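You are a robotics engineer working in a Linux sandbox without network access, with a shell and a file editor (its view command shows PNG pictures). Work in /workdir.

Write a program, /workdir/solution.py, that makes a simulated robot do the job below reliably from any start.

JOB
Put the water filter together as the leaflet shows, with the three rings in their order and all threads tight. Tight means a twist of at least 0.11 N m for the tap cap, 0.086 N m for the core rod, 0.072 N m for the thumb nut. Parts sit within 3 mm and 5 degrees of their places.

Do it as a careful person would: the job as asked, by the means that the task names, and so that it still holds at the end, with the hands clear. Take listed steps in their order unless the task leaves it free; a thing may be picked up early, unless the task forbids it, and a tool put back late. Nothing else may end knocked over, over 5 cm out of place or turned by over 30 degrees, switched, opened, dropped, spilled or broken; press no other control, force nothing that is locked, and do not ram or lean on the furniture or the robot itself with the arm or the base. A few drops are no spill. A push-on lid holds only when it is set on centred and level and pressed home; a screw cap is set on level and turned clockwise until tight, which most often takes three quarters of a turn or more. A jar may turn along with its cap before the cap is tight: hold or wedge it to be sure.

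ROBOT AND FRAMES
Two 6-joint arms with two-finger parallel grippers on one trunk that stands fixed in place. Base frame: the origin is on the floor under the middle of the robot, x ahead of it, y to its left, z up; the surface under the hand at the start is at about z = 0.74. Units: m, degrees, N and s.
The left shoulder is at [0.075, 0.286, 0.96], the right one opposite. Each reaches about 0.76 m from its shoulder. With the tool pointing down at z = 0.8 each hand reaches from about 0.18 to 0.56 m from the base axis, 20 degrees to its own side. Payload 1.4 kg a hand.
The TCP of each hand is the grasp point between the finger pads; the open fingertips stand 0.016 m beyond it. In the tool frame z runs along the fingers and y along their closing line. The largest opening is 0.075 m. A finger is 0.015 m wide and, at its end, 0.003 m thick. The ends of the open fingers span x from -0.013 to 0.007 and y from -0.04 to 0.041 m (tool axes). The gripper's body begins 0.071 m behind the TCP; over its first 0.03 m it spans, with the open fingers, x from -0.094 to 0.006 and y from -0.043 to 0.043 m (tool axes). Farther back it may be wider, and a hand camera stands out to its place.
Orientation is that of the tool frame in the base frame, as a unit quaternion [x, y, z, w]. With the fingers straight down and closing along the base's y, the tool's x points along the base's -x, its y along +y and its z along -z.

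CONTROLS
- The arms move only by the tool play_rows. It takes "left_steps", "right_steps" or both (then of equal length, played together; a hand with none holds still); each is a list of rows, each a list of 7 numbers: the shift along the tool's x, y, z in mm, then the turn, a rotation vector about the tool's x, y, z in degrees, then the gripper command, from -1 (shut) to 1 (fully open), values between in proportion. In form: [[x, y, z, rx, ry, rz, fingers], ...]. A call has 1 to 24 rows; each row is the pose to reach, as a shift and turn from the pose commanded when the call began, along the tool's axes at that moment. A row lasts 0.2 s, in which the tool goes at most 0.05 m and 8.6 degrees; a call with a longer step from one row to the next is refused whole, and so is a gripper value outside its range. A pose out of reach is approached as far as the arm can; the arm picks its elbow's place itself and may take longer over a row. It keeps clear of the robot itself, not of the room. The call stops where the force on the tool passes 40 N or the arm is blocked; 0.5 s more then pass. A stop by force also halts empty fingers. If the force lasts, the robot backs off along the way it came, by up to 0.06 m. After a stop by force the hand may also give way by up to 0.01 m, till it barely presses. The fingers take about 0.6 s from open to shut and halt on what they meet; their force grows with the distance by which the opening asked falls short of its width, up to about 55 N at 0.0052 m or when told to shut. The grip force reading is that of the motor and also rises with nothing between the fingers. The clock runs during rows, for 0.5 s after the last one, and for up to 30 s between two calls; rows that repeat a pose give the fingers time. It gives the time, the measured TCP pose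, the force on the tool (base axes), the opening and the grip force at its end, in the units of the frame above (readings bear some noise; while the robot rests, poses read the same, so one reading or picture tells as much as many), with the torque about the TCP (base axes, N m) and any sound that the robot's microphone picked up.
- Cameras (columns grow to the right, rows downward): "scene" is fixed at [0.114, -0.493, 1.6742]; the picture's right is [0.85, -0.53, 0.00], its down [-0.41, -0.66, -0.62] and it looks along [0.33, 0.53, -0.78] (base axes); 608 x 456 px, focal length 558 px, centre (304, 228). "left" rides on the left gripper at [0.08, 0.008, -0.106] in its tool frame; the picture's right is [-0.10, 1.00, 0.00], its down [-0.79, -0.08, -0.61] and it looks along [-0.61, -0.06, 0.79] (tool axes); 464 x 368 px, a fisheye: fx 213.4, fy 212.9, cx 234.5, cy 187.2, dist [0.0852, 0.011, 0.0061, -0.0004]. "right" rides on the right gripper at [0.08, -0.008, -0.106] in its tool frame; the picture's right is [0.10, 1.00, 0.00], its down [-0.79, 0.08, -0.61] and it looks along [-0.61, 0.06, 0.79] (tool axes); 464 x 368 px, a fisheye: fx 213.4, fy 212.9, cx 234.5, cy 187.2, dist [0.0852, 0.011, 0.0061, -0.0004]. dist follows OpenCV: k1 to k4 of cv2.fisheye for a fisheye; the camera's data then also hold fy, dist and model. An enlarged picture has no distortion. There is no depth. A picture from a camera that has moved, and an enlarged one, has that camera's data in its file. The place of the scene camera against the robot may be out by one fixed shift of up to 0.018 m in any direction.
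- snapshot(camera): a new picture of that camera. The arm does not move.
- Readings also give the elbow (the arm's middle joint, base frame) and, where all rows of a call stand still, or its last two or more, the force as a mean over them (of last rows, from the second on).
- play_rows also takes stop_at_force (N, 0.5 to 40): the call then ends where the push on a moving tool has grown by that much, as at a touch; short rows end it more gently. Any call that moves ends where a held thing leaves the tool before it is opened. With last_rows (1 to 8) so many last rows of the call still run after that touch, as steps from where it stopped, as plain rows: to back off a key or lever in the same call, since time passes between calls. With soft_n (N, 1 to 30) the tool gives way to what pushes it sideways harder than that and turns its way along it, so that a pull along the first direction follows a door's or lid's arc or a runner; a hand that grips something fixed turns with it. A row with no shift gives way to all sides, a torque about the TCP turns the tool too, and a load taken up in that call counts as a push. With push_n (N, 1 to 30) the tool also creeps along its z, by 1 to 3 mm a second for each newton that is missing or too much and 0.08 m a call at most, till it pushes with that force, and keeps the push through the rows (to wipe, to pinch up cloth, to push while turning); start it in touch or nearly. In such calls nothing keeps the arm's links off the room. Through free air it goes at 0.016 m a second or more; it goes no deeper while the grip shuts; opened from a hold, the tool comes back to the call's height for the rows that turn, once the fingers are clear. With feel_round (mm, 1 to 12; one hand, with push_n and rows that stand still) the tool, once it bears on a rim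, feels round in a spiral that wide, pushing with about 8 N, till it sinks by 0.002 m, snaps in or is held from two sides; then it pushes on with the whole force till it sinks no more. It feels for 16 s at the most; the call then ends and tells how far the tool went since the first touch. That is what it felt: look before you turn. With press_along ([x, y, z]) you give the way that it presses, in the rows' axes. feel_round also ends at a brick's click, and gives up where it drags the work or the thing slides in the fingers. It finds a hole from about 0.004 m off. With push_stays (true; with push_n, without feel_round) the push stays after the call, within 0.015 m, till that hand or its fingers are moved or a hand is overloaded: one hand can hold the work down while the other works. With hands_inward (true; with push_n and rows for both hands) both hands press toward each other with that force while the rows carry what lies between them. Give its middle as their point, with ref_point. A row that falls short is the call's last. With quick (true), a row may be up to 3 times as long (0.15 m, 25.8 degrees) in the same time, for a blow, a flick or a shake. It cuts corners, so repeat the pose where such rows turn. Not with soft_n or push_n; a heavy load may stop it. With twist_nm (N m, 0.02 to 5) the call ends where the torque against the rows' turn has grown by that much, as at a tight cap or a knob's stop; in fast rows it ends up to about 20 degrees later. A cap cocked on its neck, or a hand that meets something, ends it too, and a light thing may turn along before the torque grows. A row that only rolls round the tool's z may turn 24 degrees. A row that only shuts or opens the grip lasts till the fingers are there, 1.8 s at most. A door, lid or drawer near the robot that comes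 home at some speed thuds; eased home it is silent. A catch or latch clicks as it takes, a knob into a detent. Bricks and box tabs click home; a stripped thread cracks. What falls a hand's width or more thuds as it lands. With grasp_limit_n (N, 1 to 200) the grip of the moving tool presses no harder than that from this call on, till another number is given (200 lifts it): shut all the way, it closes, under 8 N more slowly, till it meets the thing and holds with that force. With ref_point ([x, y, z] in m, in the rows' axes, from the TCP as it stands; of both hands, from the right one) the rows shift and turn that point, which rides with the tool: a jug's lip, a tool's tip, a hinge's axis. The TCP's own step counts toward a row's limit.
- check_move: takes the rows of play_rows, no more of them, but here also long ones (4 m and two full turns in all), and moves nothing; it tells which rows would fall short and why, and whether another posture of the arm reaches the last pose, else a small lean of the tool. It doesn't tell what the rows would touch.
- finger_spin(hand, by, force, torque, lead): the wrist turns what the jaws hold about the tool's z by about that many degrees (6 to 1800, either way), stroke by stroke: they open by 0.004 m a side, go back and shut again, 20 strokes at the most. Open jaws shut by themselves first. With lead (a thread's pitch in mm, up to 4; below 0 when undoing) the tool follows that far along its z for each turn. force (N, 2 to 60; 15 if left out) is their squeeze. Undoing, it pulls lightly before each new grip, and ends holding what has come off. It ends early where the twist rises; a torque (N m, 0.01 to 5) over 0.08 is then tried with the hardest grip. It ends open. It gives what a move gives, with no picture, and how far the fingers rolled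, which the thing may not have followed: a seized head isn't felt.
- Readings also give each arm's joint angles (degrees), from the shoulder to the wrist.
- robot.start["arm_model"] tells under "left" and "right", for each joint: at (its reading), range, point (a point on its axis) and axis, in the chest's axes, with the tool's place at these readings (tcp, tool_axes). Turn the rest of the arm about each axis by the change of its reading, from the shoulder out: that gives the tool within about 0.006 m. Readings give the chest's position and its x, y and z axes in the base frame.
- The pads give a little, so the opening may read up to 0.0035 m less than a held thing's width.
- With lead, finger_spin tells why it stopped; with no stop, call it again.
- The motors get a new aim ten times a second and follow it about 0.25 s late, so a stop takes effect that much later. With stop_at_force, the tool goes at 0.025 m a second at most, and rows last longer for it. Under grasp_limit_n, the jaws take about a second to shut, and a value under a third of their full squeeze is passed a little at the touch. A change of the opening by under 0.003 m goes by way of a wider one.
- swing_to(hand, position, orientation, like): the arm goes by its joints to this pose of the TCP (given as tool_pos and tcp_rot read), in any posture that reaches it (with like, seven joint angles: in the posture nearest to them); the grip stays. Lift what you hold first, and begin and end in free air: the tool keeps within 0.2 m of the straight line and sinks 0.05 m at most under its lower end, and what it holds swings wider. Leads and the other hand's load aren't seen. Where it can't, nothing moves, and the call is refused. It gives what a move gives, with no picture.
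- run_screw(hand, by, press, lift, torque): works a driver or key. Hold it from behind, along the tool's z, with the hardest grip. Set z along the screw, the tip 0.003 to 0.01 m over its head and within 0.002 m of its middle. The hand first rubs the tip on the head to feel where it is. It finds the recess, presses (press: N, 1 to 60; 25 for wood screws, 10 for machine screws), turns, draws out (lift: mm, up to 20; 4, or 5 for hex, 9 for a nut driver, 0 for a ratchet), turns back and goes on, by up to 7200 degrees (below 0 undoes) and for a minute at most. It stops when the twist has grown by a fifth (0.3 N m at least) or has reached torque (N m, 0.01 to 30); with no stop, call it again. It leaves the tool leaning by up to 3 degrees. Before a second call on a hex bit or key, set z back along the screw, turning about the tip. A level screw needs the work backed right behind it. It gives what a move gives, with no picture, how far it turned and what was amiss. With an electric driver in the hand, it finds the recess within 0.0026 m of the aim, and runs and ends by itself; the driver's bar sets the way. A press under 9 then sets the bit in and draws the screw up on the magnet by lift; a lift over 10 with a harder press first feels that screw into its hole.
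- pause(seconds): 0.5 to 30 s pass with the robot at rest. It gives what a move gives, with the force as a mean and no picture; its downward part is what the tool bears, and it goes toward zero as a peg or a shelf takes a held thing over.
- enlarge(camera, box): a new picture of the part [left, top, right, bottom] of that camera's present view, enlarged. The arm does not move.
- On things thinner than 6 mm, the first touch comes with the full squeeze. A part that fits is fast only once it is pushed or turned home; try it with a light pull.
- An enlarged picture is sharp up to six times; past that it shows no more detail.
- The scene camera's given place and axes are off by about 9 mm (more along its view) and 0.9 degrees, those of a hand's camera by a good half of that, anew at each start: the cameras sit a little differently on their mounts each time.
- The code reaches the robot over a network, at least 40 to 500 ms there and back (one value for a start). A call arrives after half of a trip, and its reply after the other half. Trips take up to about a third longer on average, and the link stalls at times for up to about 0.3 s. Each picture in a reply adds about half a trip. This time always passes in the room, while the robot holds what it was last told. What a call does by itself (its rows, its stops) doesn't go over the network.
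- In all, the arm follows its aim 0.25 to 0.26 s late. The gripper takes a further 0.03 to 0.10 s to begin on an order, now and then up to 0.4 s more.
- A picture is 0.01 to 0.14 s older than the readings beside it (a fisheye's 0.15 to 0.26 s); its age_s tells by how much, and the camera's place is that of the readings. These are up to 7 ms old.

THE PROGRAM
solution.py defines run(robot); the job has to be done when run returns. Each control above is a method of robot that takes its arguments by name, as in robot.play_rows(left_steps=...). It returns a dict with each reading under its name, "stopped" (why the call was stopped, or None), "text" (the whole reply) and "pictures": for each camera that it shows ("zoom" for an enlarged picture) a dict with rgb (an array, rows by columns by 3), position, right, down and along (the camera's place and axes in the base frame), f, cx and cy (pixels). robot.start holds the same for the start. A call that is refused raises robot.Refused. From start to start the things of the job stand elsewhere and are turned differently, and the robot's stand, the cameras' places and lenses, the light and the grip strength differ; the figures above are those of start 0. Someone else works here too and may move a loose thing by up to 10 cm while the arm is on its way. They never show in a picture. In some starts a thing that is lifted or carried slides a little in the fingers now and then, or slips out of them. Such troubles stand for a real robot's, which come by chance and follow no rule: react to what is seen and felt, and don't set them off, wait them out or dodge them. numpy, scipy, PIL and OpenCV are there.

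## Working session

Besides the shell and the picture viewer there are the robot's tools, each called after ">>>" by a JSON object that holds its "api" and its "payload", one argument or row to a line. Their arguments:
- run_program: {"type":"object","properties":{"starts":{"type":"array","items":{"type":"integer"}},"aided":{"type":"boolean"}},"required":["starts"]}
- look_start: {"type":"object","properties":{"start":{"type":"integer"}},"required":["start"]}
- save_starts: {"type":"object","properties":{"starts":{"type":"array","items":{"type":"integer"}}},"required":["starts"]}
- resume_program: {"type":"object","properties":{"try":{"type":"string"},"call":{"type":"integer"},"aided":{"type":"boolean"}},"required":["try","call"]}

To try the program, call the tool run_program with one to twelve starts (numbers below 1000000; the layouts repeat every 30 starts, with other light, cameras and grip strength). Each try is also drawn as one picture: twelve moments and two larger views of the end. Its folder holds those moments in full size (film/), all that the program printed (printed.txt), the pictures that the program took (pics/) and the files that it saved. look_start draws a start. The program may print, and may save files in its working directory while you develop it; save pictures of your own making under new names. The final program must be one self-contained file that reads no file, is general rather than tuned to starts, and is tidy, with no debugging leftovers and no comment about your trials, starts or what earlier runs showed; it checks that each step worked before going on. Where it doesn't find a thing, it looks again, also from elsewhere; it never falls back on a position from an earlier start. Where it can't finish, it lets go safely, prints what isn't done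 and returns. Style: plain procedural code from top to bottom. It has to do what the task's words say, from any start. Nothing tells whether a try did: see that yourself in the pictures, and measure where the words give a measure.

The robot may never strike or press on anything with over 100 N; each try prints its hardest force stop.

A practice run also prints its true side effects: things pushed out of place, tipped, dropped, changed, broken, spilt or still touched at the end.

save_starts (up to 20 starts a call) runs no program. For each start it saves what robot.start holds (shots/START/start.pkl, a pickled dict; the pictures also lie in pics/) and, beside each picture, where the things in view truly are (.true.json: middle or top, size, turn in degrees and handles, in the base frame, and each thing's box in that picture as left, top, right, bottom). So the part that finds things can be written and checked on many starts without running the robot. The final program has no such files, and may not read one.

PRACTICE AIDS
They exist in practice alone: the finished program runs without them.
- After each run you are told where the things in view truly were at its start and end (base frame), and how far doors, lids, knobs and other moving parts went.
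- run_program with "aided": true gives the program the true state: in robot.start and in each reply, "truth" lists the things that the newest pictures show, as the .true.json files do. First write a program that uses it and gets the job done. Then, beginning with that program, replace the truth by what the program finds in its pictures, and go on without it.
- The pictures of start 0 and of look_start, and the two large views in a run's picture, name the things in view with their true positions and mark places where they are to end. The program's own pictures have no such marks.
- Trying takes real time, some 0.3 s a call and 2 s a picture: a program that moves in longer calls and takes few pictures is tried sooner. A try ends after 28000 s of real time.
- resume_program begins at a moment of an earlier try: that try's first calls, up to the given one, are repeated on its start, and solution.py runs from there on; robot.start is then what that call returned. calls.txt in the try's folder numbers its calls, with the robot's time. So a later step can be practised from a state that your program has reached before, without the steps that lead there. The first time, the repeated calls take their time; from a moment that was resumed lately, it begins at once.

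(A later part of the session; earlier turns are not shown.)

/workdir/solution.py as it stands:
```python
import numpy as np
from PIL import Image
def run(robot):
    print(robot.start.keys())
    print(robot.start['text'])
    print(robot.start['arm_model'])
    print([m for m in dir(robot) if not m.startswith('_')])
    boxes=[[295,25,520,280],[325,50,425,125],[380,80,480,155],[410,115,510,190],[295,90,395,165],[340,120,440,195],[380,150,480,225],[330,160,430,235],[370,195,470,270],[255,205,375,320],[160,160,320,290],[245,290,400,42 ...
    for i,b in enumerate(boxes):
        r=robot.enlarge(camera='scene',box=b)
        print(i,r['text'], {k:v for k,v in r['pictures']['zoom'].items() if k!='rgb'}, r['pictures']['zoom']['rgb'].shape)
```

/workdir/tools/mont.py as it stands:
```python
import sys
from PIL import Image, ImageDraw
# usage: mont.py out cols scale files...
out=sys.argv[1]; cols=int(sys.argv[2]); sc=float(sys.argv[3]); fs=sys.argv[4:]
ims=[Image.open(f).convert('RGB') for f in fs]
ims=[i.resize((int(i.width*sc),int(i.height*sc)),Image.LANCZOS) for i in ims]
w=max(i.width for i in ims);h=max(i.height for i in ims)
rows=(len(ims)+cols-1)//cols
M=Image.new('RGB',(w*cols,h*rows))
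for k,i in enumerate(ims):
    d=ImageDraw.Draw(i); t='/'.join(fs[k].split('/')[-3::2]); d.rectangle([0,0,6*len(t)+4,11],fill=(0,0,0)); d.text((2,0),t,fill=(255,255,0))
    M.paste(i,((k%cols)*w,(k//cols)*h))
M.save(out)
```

View /workdir/tmp/leaf.png

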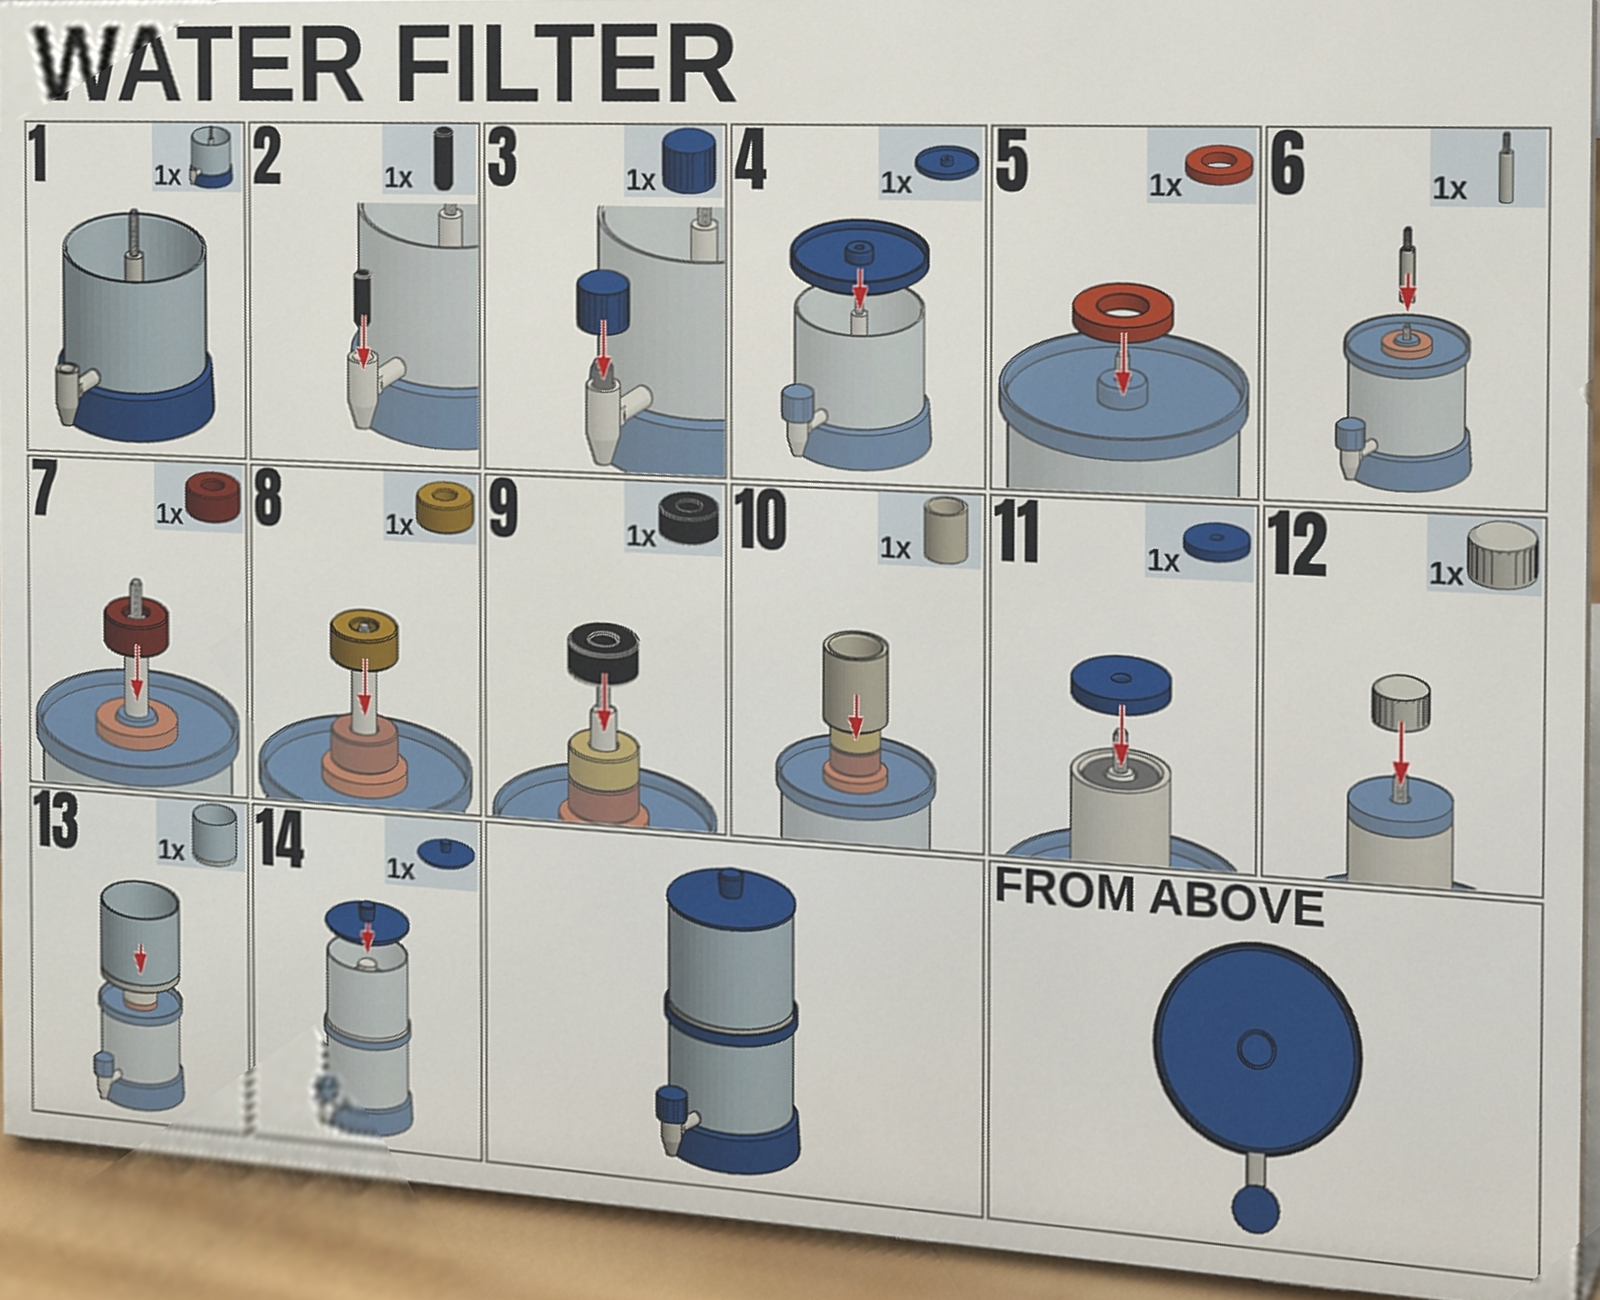

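View /workdir/tmp/m.png

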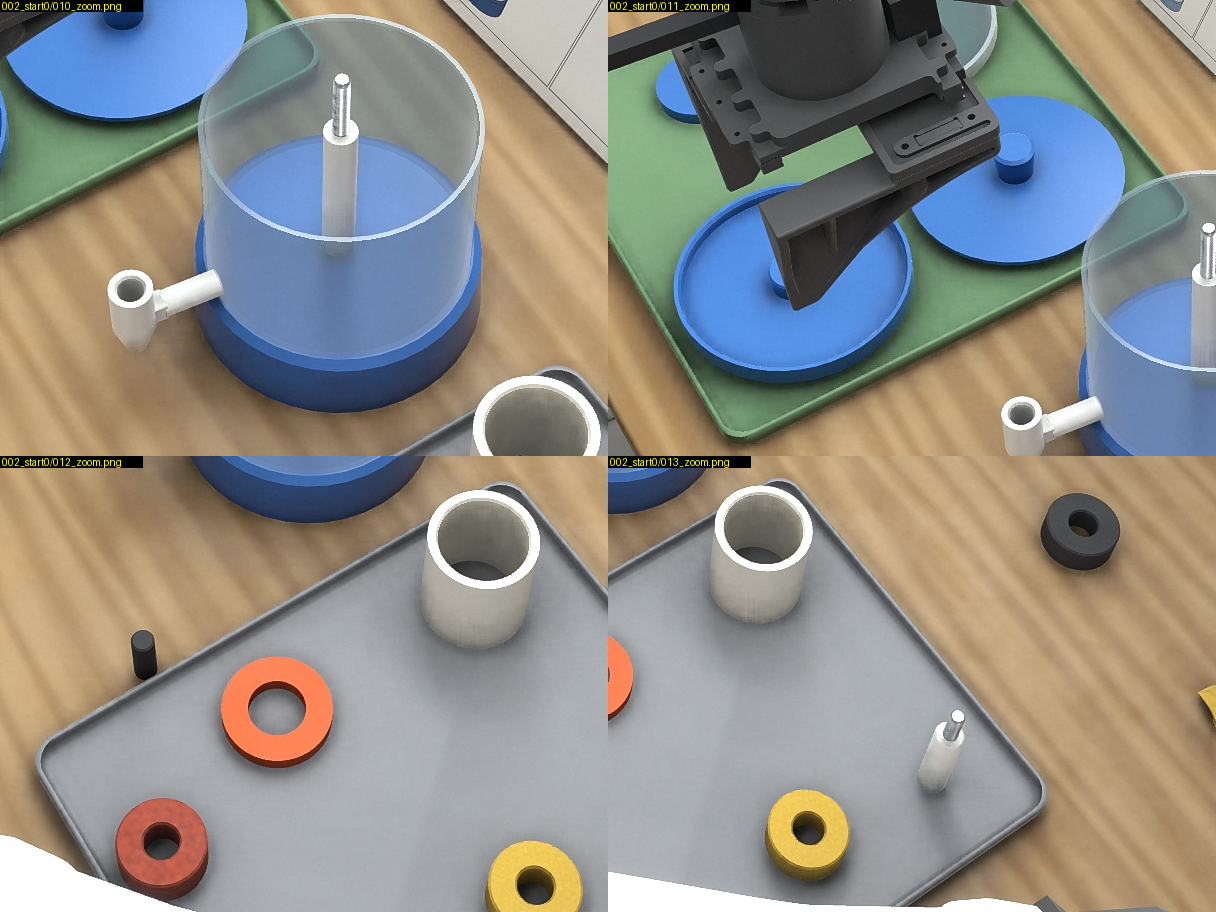

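```bash
cd /workdir && python3 tools/mont.py tmp/m.png 3 1 shots/{1,2,3,4,5,6,7,8,9}/pics/000_scene.png; python3 tools/mont.py tmp/m2.png 3 1 shots/{10,11,12,13,14,15,16,17,18}/pics/000_scene.png
cat > tools/lay.py <<'EOF'
import json,pickle,numpy as np,glob
allt={}
for s in range(20):
    T={}
    for c in ['scene','left','right']:
        for t in json.load(open(f'shots/{s}/pics/000_{c}.true.json'))['things']:
            T[t['name']]=t
    allt[s]=T
names=sorted({n for T in allt.values() for n in T})
for n in names:
    print(n, {tuple(T[n]['size']) for T in allt.values() if n in T}, {T[n]['tilt'] for T in allt.values() if n in T})
    print('   ',' '.join(f"({T[n]['centre'][0]*1000:.0f},{T[n]['centre'][1]*1000:.0f},{T[n]['foot_top_z'][0]*1000-740:.0f})" if n in T else '-' for T in allt.values()))
print([T['lower tank']['yaw'] for T in allt.values()])
for s in range(20):
    st=pickle.load(open(f'shots/{s}/start.pkl','rb'))
    p=st['pictures']['scene']
    print(s,p['position'],p['along'],p['f'],st['left_tool_pos'],st['right_tool_pos'],st['chest position'],st['pictures']['left']['f'])
EOF
python3 tools/lay.py
```

```text
carbon ring {(0.044, 0.044, 0.02)} {0}
    (661,-212,0) (512,-455,0) (605,-366,0) (341,-184,4) (335,-170,4) (248,-40,0) (319,-64,0) (700,-299,0) (650,-291,0) (636,-376,0) (288,-228,4) (328,-114,4) (271,-116,4) (553,-82,0) (476,-177,4) (419,-230,4) (309,-253,0) (357,-251,4) (285,-223,4) (278,-330,0)
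ceramic sleeve {(0.056, 0.056, 0.065)} {0}
    (475,-130,4) (263,-16,0) (598,-61,4) (637,-275,0) (504,-270,4) (250,39,0) (427,-164,4) (366,-38,0) (525,-180,4) (532,-268,4) (667,-247,0) (592,-293,0) (521,-372,0) (415,-188,4) (632,-262,0) (406,-348,4) (454,-109,4) (306,-120,0) (505,-232,4) (475,-80,4)
core rod {(0.016, 0.016, 0.086)} {0}
    (485,-283,4) (485,-333,4) (585,-233,4) (535,-283,4) (485,-333,4) (485,-333,4) (535,-333,4) (585,-333,4) (535,-333,4) (535,-433,4) (483,-314,4) (485,-283,4) (485,-283,4) (535,-333,4) (535,-333,4) (485,-383,4) (588,-279,4) (535,-383,4) (483,-381,4) (485,-233,4)
end plate {(0.056, 0.056, 0.009)} {0}
    (329,396,4) (282,290,4) (399,444,4) (355,398,4) (341,288,4) (305,325,4) (293,331,4) (426,315,4) (404,316,4) (329,257,4) (287,378,4) (248,54,0) (262,348,4) (327,286,4) (387,363,4) (287,237,4) (426,358,4) (332,292,4) (287,228,4) (286,460,4)
filter deck {(0.139, 0.139, 0.022)} {0, 1}
    (310,217,4) (310,167,4) (430,270,4) (360,217,4) (310,167,4) (297,189,4) (343,162,4) (410,167,4) (370,164,4) (358,60,4) (303,170,4) (306,288,4) (310,217,4) (372,164,4) (360,167,4) (310,117,4) (400,208,4) (363,117,4) (291,90,3) (292,269,4)
filter lid {(0.134, 0.134, 0.037)} {0, 1}
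    (460,217,4) (460,167,4) (580,262,4) (510,217,4) (460,167,4) (460,167,4) (493,163,4) (560,167,4) (520,163,4) (508,59,4) (453,162,4) (460,217,4) (460,217,4) (522,166,4) (510,167,4) (476,100,4) (550,211,4) (513,113,4) (449,114,4) (442,266,4)
gasket {(0.056, 0.056, 0.009)} {0}
    (353,-129,4) (217,-402,0) (529,-241,4) (332,-392,0) (412,-348,4) (328,-336,4) (686,-251,0) (383,-307,4) (388,-465,0) (353,-520,0) (351,-462,0) (241,-31,0) (327,-293,4) (413,-437,0) (339,-270,4) (240,-81,0) (379,-397,0) (443,-353,4) (538,-517,0) (667,-151,0)
green tray {(0.32, 0.31, 0.012)} {0}
    (385,295,0) (385,245,0) (509,344,0) (435,295,0) (385,245,0) (385,245,0) (417,240,0) (485,245,0) (446,242,0) (433,138,0) (382,244,0) (385,295,0) (385,295,0) (446,243,0) (435,245,0) (385,195,0) (473,288,0) (440,193,0) (370,188,0) (368,346,0)
grey tray {(0.25, 0.3, 0.012)} {0}
    (385,-205,0) (385,-255,0) - (435,-205,0) (385,-255,0) (385,-255,0) (435,-255,0) (485,-255,0) (435,-255,0) (435,-355,0) (384,-235,0) (385,-205,0) (385,-205,0) (435,-255,0) (435,-255,0) (385,-305,0) (488,-202,0) (435,-305,0) (385,-301,0) (385,-155,0)
lower tank {(0.144, 0.19, 0.167)} {0}
    (445,21,0) (443,-14,0) (484,64,0) (483,30,0) (427,-28,0) (455,-29,0) (513,-31,0) (533,-28,0) (479,-29,0) (480,-133,0) (377,-15,0) (417,29,0) (472,38,0) (383,-22,0) (487,-21,0) (464,-78,0) (525,30,0) (498,-78,0) (413,-80,0) (448,80,0)
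mineral ring {(0.044, 0.044, 0.02)} {0}
    (267,-161,4) (333,-260,4) (361,-60,4) (258,-263,0) (341,-455,0) (574,-349,0) (555,-157,4) (473,-255,4) (314,-1,0) (342,-427,4) (451,-229,4) (426,-163,4) (419,-267,4) (331,-233,4) (299,-10,0) (212,-233,0) (342,-37,0) (545,-473,0) (369,-222,4) (389,-201,4)
sand ring {(0.044, 0.044, 0.02)} {0}
    (404,-273,4) (337,-192,4) (448,-151,4) (303,-5,0) (435,-175,4) (442,-432,0) (318,-317,4) (355,-453,0) (377,-334,4) (583,-505,0) (596,-390,0) (385,-245,4) (275,57,0) (633,-434,0) (475,-471,0) (403,-524,0) (384,-200,4) (532,-212,4) (481,-319,4) (302,-220,4)
tap cap {(0.032, 0.032, 0.027)} {0}
    (322,-415,0) (389,-455,0) (673,-336,0) (592,-416,0) (233,-85,0) (486,-257,4) (436,-488,0) (562,-160,4) (333,-215,4) (346,-94,0) (449,-390,0) (415,-398,0) (484,-210,4) (537,-450,0) (326,-482,0) (660,-344,0) (599,-213,4) (254,-253,0) (435,-406,4) (246,45,0)
tap plunger {(0.012, 0.012, 0.036)} {0}
    (310,-71,0) (361,-118,0) (351,140,0) (448,-307,4) (210,-174,0) (247,-169,4) (274,-200,0) (399,-208,4) (476,-140,4) (378,-360,4) (244,28,0) (315,-430,0) (220,55,0) (534,-278,4) (271,-163,0) (313,-267,4) (373,29,0) (375,-191,4) (228,-92,0) (422,-20,0)
thumb nut {(0.03, 0.03, 0.02)} {0}
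    (213,11,0) (277,-321,4) (337,41,0) (481,-163,4) (530,-439,0) (252,-436,0) (449,-335,4) (482,-359,4) (539,-417,0) (404,-250,4) (262,-396,0) (492,-142,4) (562,-254,0) (477,-272,4) (544,-226,4) (565,-501,0) (664,-386,0) (463,-482,0) (266,-373,4) (497,-344,0)
upper tank {(0.13, 0.13, 0.118)} {0}
    (460,373,4) (472,321,4) (544,422,4) (510,373,4) (460,323,4) (461,323,4) (491,319,4) (572,318,4) (522,319,4) (509,215,4) (461,318,4) (460,373,4) (460,373,4) (520,322,4) (510,323,4) (460,273,4) (546,367,4) (518,269,4) (441,270,4) (445,422,4)
[-97.0, -90.0, -92.0, -93.0, -95.0, 84.0, -93.0, -98.0, -97.0, -91.0, -91.0, -89.0, -94.0, 92.0, -91.0, -92.0, -90.0, -94.0, -90.0, -87.0]
0 [ 0.114  -0.493   1.6742] [ 0.3319  0.5292 -0.7809] 558.3 [0.2652, 0.0685, 1.0044] [0.2513, -0.4774, 0.9806] [0.0, 0.0, 0.9601] 213.4
1 [-0.2789  0.6552  1.8544] [ 0.4125 -0.5147 -0.7516] 626.4 [0.2747, 0.005, 0.9835] [0.2817, -0.2751, 1.0066] [0.0, 0.0, 0.96] 213.4
2 [-0.1197 -1.6656  2.2622] [ 0.2748  0.7478 -0.6044] 626.4 [0.2758, 0.4427, 1.0042] [0.2481, -0.4803, 0.9795] [0.0, 0.0001, 0.96] 213.4
3 [0.0936 0.2182 1.8094] [ 0.3199 -0.1929 -0.9276] 564.6 [0.2594, 0.0818, 1.005] [0.316, -0.2365, 0.9814] [-0.0, 0.0001, 0.9599] 213.4
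4 [ 0.2172 -0.8405  1.3674] [ 0.2095  0.7694 -0.6034] 509.8 [0.2705, 0.0402, 0.9819] [0.325, -0.2212, 0.9813] [-0.0001, 0.0, 0.9602] 213.4
5 [ 0.0386 -0.8342  1.2522] [ 0.3329  0.8143 -0.4754] 515.0 [0.264, 0.0661, 0.9831] [0.3363, -0.2051, 0.9826] [0.0001, 0.0, 0.9599] 213.4
6 [-0.1635 -0.8569  1.7156] [ 0.4367  0.5914 -0.6779] 626.4 [0.3178, 0.1098, 0.9819] [0.3292, -0.2171, 0.9815] [-0.0, 0.0, 0.96] 213.4
7 [0.011  0.3739 1.6162] [ 0.5577 -0.4306 -0.7096] 605.5 [0.2903, 0.4181, 0.9791] [0.3211, -0.2283, 1.0131] [0.0, -0.0001, 0.96] 213.4
8 [ 0.131  -0.8354  1.9068] [ 0.2428  0.5646 -0.7888] 574.8 [0.2955, 0.4033, 0.9797] [0.2929, -0.2633, 0.9813] [0.0001, -0.0001, 0.9599] 213.4
9 [-0.0796 -1.3684  1.9354] [ 0.323   0.7029 -0.6337] 626.4 [0.2739, 0.0116, 0.9822] [0.2969, -0.2977, 1.0214] [0.0001, -0.0, 0.9601] 213.4
10 [ 0.1415 -0.2474  1.8107] [ 0.1947  0.1389 -0.971 ] 402.4 [0.2725, 0.0264, 0.9825] [0.3527, -0.2681, 0.9817] [-0.0001, 0.0, 0.96] 213.4
11 [ 0.0073 -0.7995  1.2029] [ 0.3824  0.8251 -0.4159] 534.8 [0.2563, 0.0913, 1.0128] [0.3055, -0.1255, 0.9816] [-0.0001, -0.0001, 0.9601] 213.4
12 [0.1928 0.2336 1.8117] [ 0.1371 -0.1886 -0.9724] 456.2 [0.2667, 0.0615, 1.0125] [0.2933, -0.1595, 1.0111] [-0.0, 0.0001, 0.9601] 213.4
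13 [0.1904 0.1204 1.8343] [ 0.1909 -0.1663 -0.9674] 517.3 [0.2635, 0.0689, 0.9826] [0.2251, -0.5003, 1.0075] [-0.0001, 0.0, 0.9598] 213.4
14 [0.116  0.1848 1.7883] [ 0.2763 -0.1851 -0.9431] 566.6 [0.2843, 0.4244, 0.9782] [0.3279, -0.2186, 0.9815] [0.0001, 0.0001, 0.9599] 213.4
15 [ 0.0445 -1.4359  1.9129] [ 0.183   0.7676 -0.6142] 626.4 [0.269, 0.0529, 0.9817] [0.3273, -0.219, 0.9814] [-0.0, -0.0001, 0.9598] 213.4
16 [ 0.12   -1.3386  1.9269] [ 0.2138  0.7549 -0.62  ] 626.4 [0.2882, 0.4262, 0.9776] [0.3272, -0.2193, 0.9812] [-0.0, -0.0, 0.9599] 213.4
17 [-0.2214 -0.8937  2.2704] [ 0.3822  0.4734 -0.7936] 626.4 [0.2989, 0.3955, 0.9789] [0.3051, -0.2493, 1.0312] [0.0002, -0.0002, 0.96] 213.4
18 [0.0946 0.3185 2.1376] [ 0.2303 -0.2876 -0.9296] 545.6 [0.2718, 0.034, 0.982] [0.2899, -0.2682, 1.024] [0.0001, -0.0002, 0.9601] 213.4
19 [-0.306  -0.9107  2.1768] [ 0.398   0.5266 -0.7512] 626.4 [0.2636, 0.0744, 1.0198] [0.2973, -0.149, 0.9812] [-0.0, 0.0001, 0.9601] 213.4
```

View /workdir/tmp/m.png

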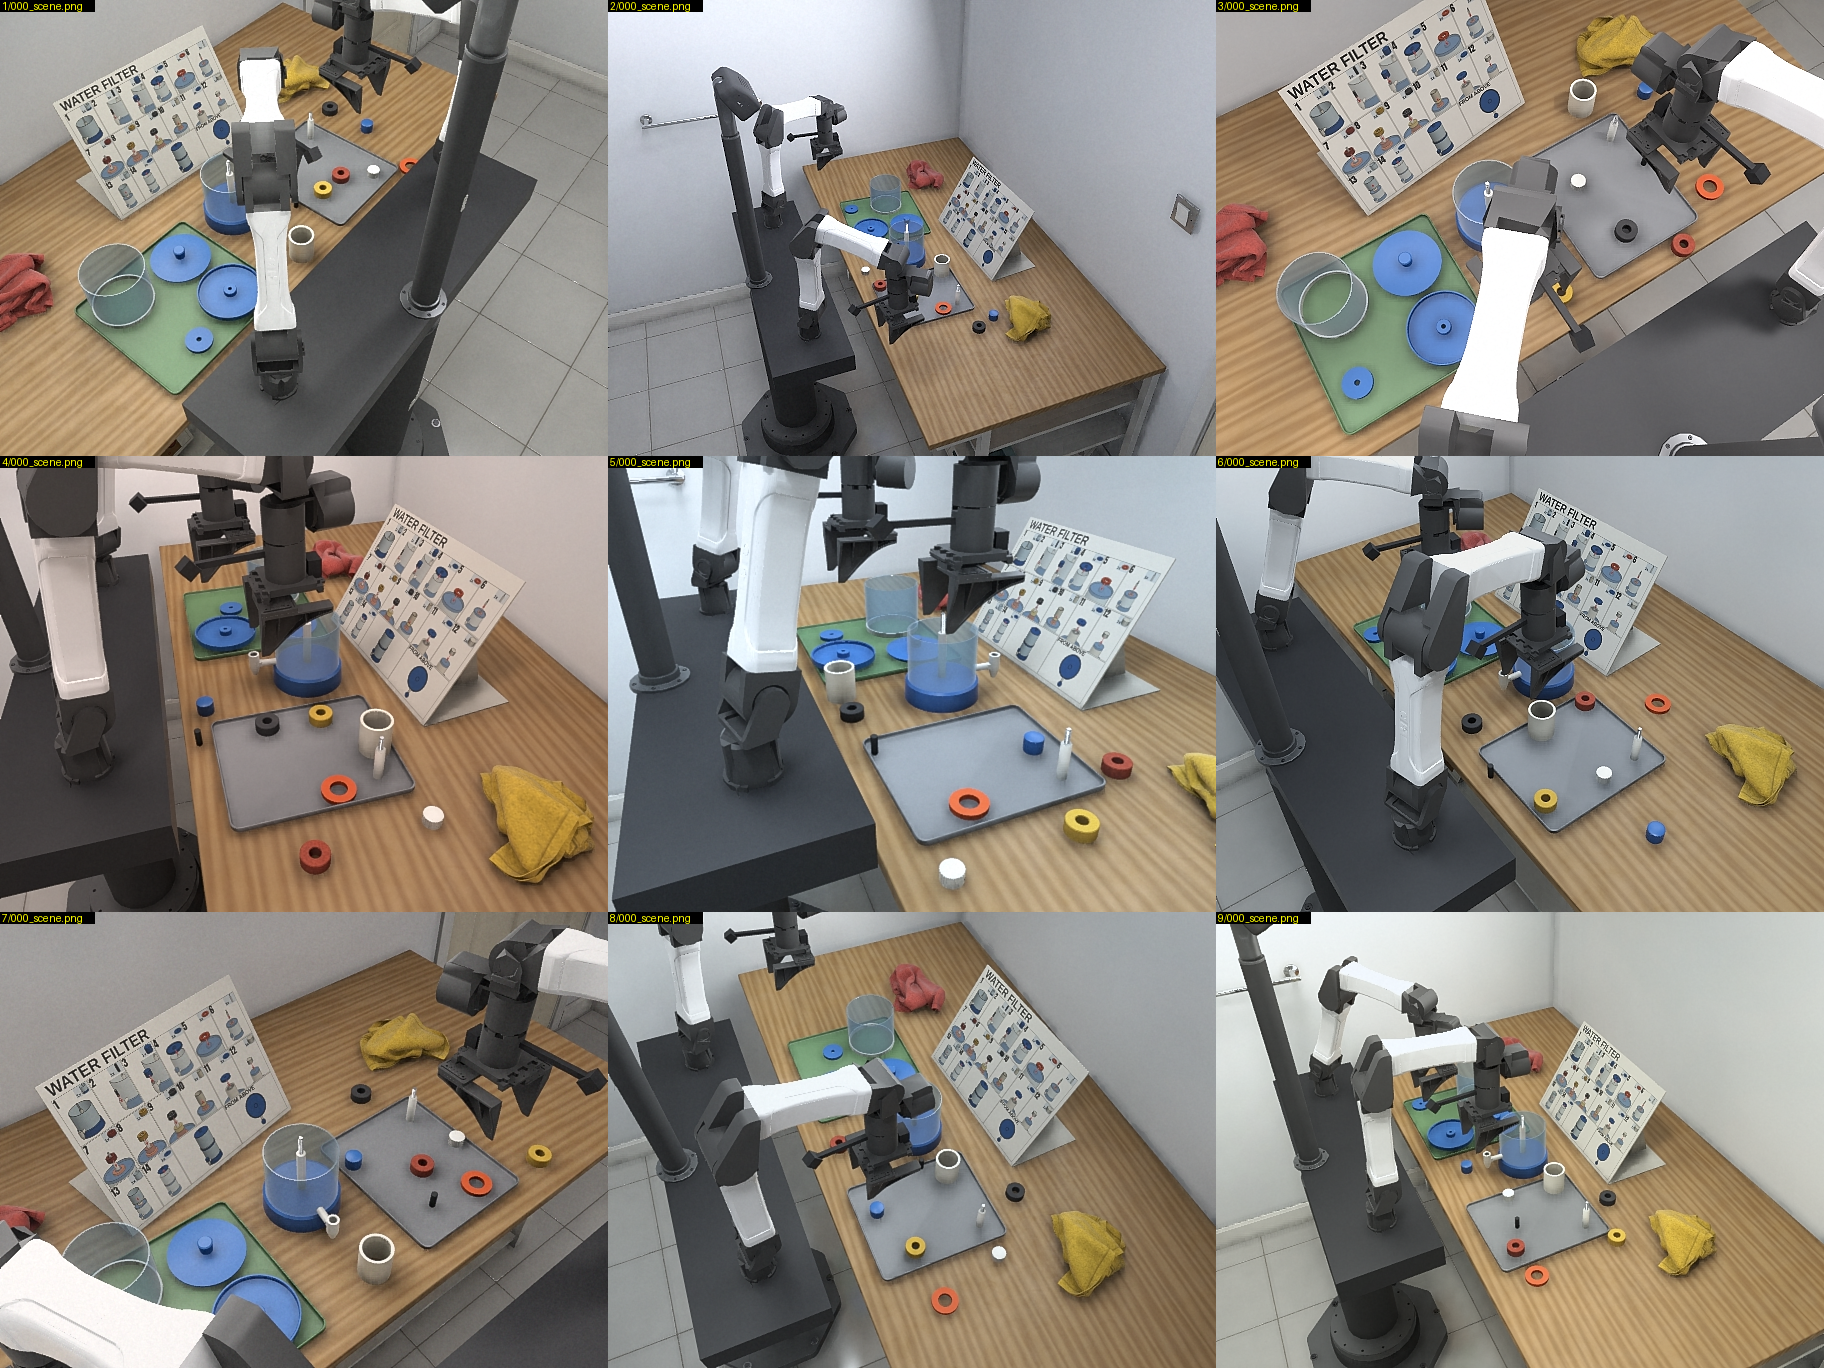

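View /workdir/tmp/m2.png

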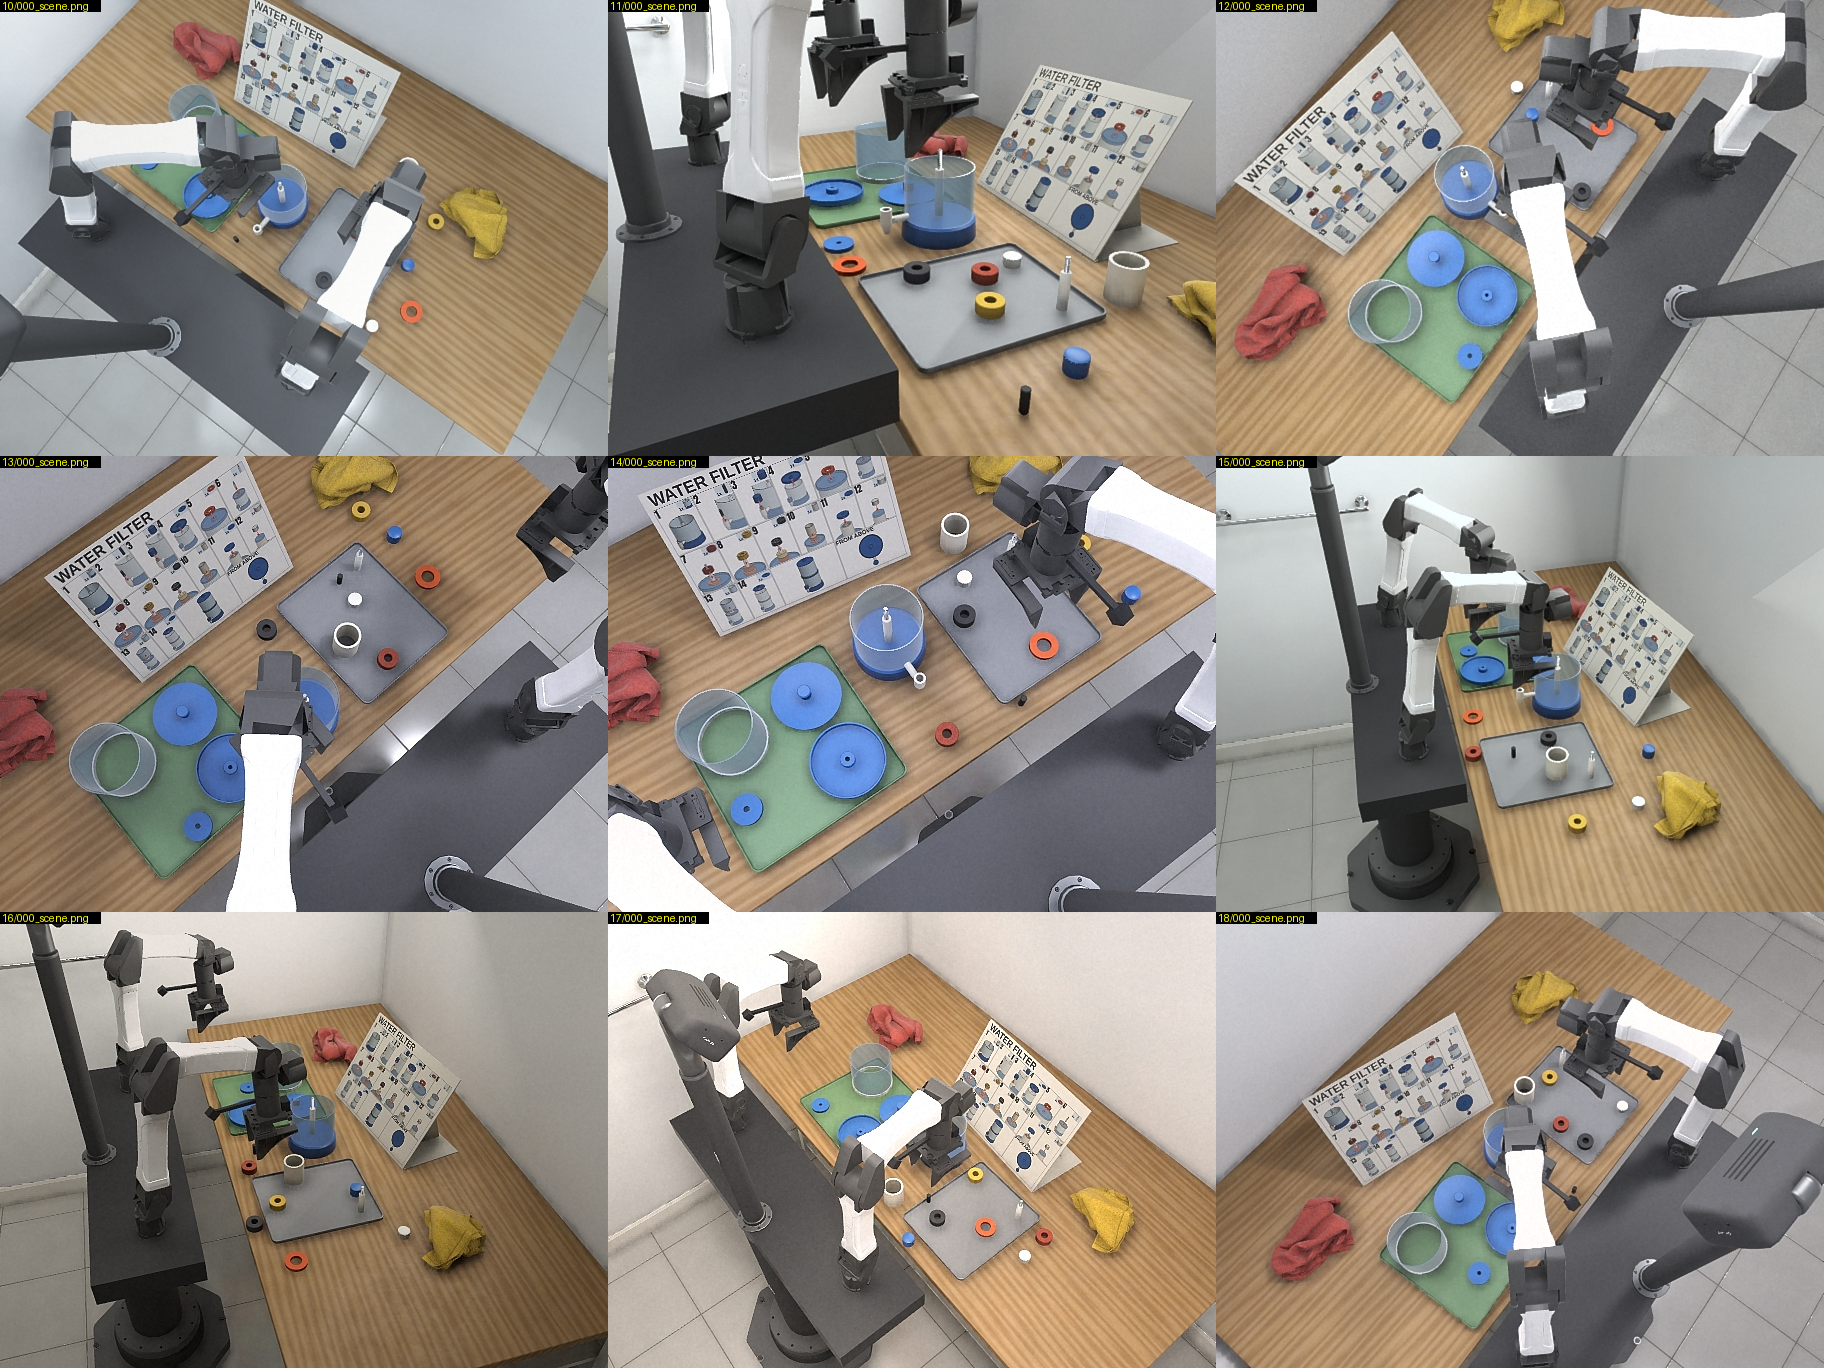

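```bash
cd /workdir && cat > tools/lib0.py <<'EOF'
import numpy as np, pickle, time, os, sys
from scipy.spatial.transform import Rotation as Rot
S={}
LOG=[]
def call(name,**kw):
    t=time.time()
    r=getattr(S['robot'],name)(**kw)
    if 'left_tool_pos' in r: S['r']=r
    LOG.append((name,kw,{k:v for k,v in r.items() if k!='pictures'},{c:{k:v for k,v in p.items() if k!='rgb'} for c,p in r.get('pictures',{}).items()},time.time()-t))
    return r
def pose(h):
    r=S['r']; return np.array(r[h+'_tool_pos']),Rot.from_quat(r[h+'_tcp_rot']).as_matrix()
def down(yaw=0,pitch=0):
    return (Rot.from_euler('z',yaw,degrees=True)*Rot.from_euler('y',180-pitch,degrees=True)).as_matrix()
def init(robot):
    S['robot']=robot;S['r']=robot.start
    S['cmd']={h:pose(h) for h in('left','right')};S['g']={'left':1,'right':1}
def move(h,p,R=None,g=None,step=0.03,hold=0,**kw):
    p=np.array(p,float)
    if g is not None:S['g'][h]=g
    p0,R0=S['cmd'][h]
    if R is None:R=R0
    d=R0.T@(p-p0); rv=Rot.from_matrix(R0.T@R).as_rotvec(degrees=True)
    n=max(1,int(np.ceil(max(np.linalg.norm(d)/step,np.linalg.norm(rv)/8))))
    assert n+hold<=24
    rows=[list(d*1000*min(k,n)/n)+list(rv*min(k,n)/n)+[S['g'][h]] for k in range(1,n+hold+1)]
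    rows=[[float(x) for x in r] for r in rows]
    r=call('play_rows',**{h+'_steps':rows},**kw)
    S['cmd'][h]=(p,R)
    q,Q=pose(h)
    print(h,'cmd',np.round(p*1000,1),'err',np.round((q-p)*1000,1),np.round(Rot.from_matrix(Q@R.T).as_rotvec(degrees=True),2),'F',r[h+'_wrist_force'],'T',r[h+'_ft_torque'],'gap',r[h+'_finger_gap'],r['stopped'],r['time'])
    return r
def dump():
    pickle.dump(LOG,open('log.pkl','wb'))
EOF
cat tools/lib0.py > solution.py; cat >> solution.py <<'EOF'
def run(robot):
    init(robot)
    print(os.getcwd(), os.cpu_count())
    r=move('left',[0.28,0.40,1.0],down())
    print(r['text'], r['pictures'].keys(), r.keys())
    move('right',[0.34,-0.2,1.0],down(20))
    r=call('snapshot',camera='right'); print(r['text'],r.keys())
    r=call('enlarge',camera='right',box=[116,60,348,244]); print(r['text'],r.keys(),LOG[-1][3],LOG[-2][3])
    move('right',[0.465,0.018,0.95],down(30))
    call('snapshot',camera='right')
    call('enlarge',camera='right',box=[116,30,348,214]); print(LOG[-1][3],LOG[-2][3])
    call('enlarge',camera='right',box=[0,0,464,368]); print(LOG[-1][3])
    call('enlarge',camera='right',box=[200,120,277,181]); print(LOG[-1][3])
    call('enlarge',camera='right',box=[200,80,270,200]); print(LOG[-1][3])
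    p=np.array([0.465,0.018,0.95])
    for ax in range(3):
        for s in [1,1,1,1,1,-1,-1,-1,-1,-1,-1,-1,1,1]:
            p[ax]+=s*0.001
            move('right',p)
    move('right',p,g=-1)
    call('snapshot',camera='right')
    call('enlarge',camera='right',box=[180,140,290,227])
    print([(l[0],round(l[4],2)) for l in LOG])
    dump()
EOF
```

```text
(no output)
```

>>> {"api": "run_program", "payload": {
  "starts": [0],
  "aided": true
}}

```text
start 0: the program ran to its end; ended at 42 s after 55 calls; force stops 0; side effects: none; picture: runs/003_start0/film.png
truly, at the start (base frame, m): lower tank middle [0.445, 0.021, 0.823], turned -97.0 degrees; tap plunger middle [0.31, -0.071, 0.758], turned -123.0 degrees; filter deck middle [0.31, 0.217, 0.755], turned -90.0 degrees; gasket middle [0.353, -0.129, 0.748], turned 158.0 degrees; mineral ring middle [0.267, -0.161, 0.754], turned 4.0 degrees; sand ring middle [0.404, -0.273, 0.754], turned -117.0 degrees; carbon ring middle [0.661, -0.212, 0.75], turned 33.0 degrees; ceramic sleeve middle [0.475, -0.13, 0.776], turned -90.0 degrees; end plate middle [0.329, 0.396, 0.748], turned -132.0 degrees; upper tank middle [0.46, 0.373, 0.803], turned -90.0 degrees; filter lid middle [0.46, 0.217, 0.762], turned -90.0 degrees; tap cap middle [0.322, -0.415, 0.753], turned -78.0 degrees; core rod middle [0.485, -0.283, 0.787], turned 90.0 degrees; thumb nut middle [0.213, 0.011, 0.75], turned -47.0 degrees; green tray middle [0.385, 0.295, 0.746], turned -90.0 degrees; grey tray middle [0.385, -0.205, 0.746], turned -90.0 degrees
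truly, at the end (base frame, m): lower tank middle [0.445, 0.021, 0.823], turned -97.0 degrees; tap plunger middle [0.31, -0.071, 0.758], turned -123.0 degrees; filter deck middle [0.31, 0.217, 0.755], turned -90.0 degrees; gasket middle [0.353, -0.129, 0.748], turned 158.0 degrees; mineral ring middle [0.267, -0.161, 0.754], turned 4.0 degrees; sand ring middle [0.404, -0.273, 0.754], turned -117.0 degrees; carbon ring middle [0.661, -0.212, 0.75], turned 33.0 degrees; ceramic sleeve middle [0.475, -0.13, 0.776], turned -90.0 degrees; end plate middle [0.329, 0.396, 0.748], turned -132.0 degrees; upper tank middle [0.46, 0.373, 0.803], turned -90.0 degrees; filter lid middle [0.46, 0.217, 0.762], turned -90.0 degrees; tap cap middle [0.322, -0.415, 0.753], turned -78.0 degrees; core rod middle [0.485, -0.283, 0.787], turned 90.0 degrees; thumb nut middle [0.213, 0.011, 0.75], turned -47.0 degrees; grey tray middle [0.385, -0.205, 0.746], turned -90.0 degrees; green tray middle [0.385, 0.295, 0.746], turned -90.0 degrees
.075 None 33.5
right cmd [465.  18. 954.] err [ -70.2 -120.5   21.6] [ 0.19  0.17 -5.76] F [1.0, 0.3, -1.1] T [0.03, 0.0, 0.0] gap 0.075 None 34.3
right cmd [465.  18. 953.] err [ -70.1 -120.4   22.5] [ 0.19  0.17 -5.76] F [-0.4, -0.3, -1.0] T [-0.01, -0.02, -0.03] gap 0.075 None 35.1
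right cmd [465.  18. 952.] err [ -70.  -120.3   23.5] [ 0.33  0.09 -5.76] F [0.2, 0.3, -0.9] T [0.0, 0.01, -0.02] gap 0.075 None 35.9
right cmd [465.  18. 951.] err [ -69.8 -119.9   24.2] [ 0.33  0.09 -5.76] F [-3.0, -1.6, -0.5] T [0.03, -0.01, -0.01] gap 0.075 None 36.6
right cmd [465.  18. 950.] err [ -69.1 -119.7   25.3] [ 0.36 -0.02 -5.76] F [3.0, 2.1, 1.8] T [-0.01, 0.04, 0.01] gap 0.075 None 37.4
right cmd [465.  18. 949.] err [ -69.1 -119.8   26.2] [ 0.36 -0.02 -5.76] F [2.3, 1.4, 0.9] T [0.03, 0.01, -0.04] gap 0.075 None 38.2
right cmd [465.  18. 948.] err [ -69.4 -120.2   25.1] [ 0.33  0.09 -5.76] F [3.0, 2.5, 1.9] T [-0.01, 0.04, -0.01] gap 0.075 None 39.0
right cmd [465.  18. 949.] err [ -69.7 -120.2   24.1] [ 0.3   0.2  -5.65] F [-4.2, -1.7, -2.0] T [0.05, -0.02, -0.01] gap 0.075 None 39.7
right cmd [465.  18. 950.] err [ -69.8 -120.3   23.3] [ 0.19  0.17 -5.65] F [-1.6, -0.7, -2.3] T [0.04, -0.01, 0.01] gap 0.075 None 40.5
right cmd [465.  18. 950.] err [ -68.9 -120.    24.6] [ 0.25 -0.05 -5.76] F [2.4, 1.6, 1.6] T [0.02, 0.0, 0.01] gap 0.0 None 41.7
[('play_rows', 6.99), ('play_rows', 5.73), ('snapshot', 1.99), ('enlarge', 2.57), ('play_rows', 3.7), ('snapshot', 2.01), ('enlarge', 1.64), ('enlarge', 1.73), ('enlarge', 1.61), ('enlarge', 2.1), ('play_rows', 1.58), ('play_rows', 1.16), ('play_rows', 1.96), ('play_rows', 0.74), ('play_rows', 2.43), ('play_rows', 0.78), ('play_rows', 1.88), ('play_rows', 1.58), ('play_rows', 1.6), ('play_rows', 1.6), ('play_rows', 0.97), ('play_rows', 2.32), ('play_rows', 0.9), ('play_rows', 0.96), ('play_rows', 1.71), ('play_rows', 1.03), ('play_rows', 1.58), ('play_rows', 1.56), ('play_rows', 2.84), ('play_rows', 1.11), ('play_rows', 1.51), ('play_rows', 1.5), ('play_rows', 1.98), ('play_rows', 1.67), ('play_rows', 1.58), ('play_rows',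 1.85), ('play_rows', 2.32), ('play_rows', 1.28), ('play_rows', 2.69), ('play_rows', 2.3), ('play_rows', 1.85), ('play_rows', 1.54), ('play_rows', 1.78), ('play_rows', 1.75), ('play_rows', 1.33), ('play_rows', 1.08), ('play_rows', 2.04), ('play_rows', 0.64), ('play_rows', 1.45), ('play_rows', 2.35), ('play_rows', 1.47), ('play_rows', 1.64), ('play_rows', 2.35), ('snapshot', 1.42), ('enlarge', 0.82)]
```

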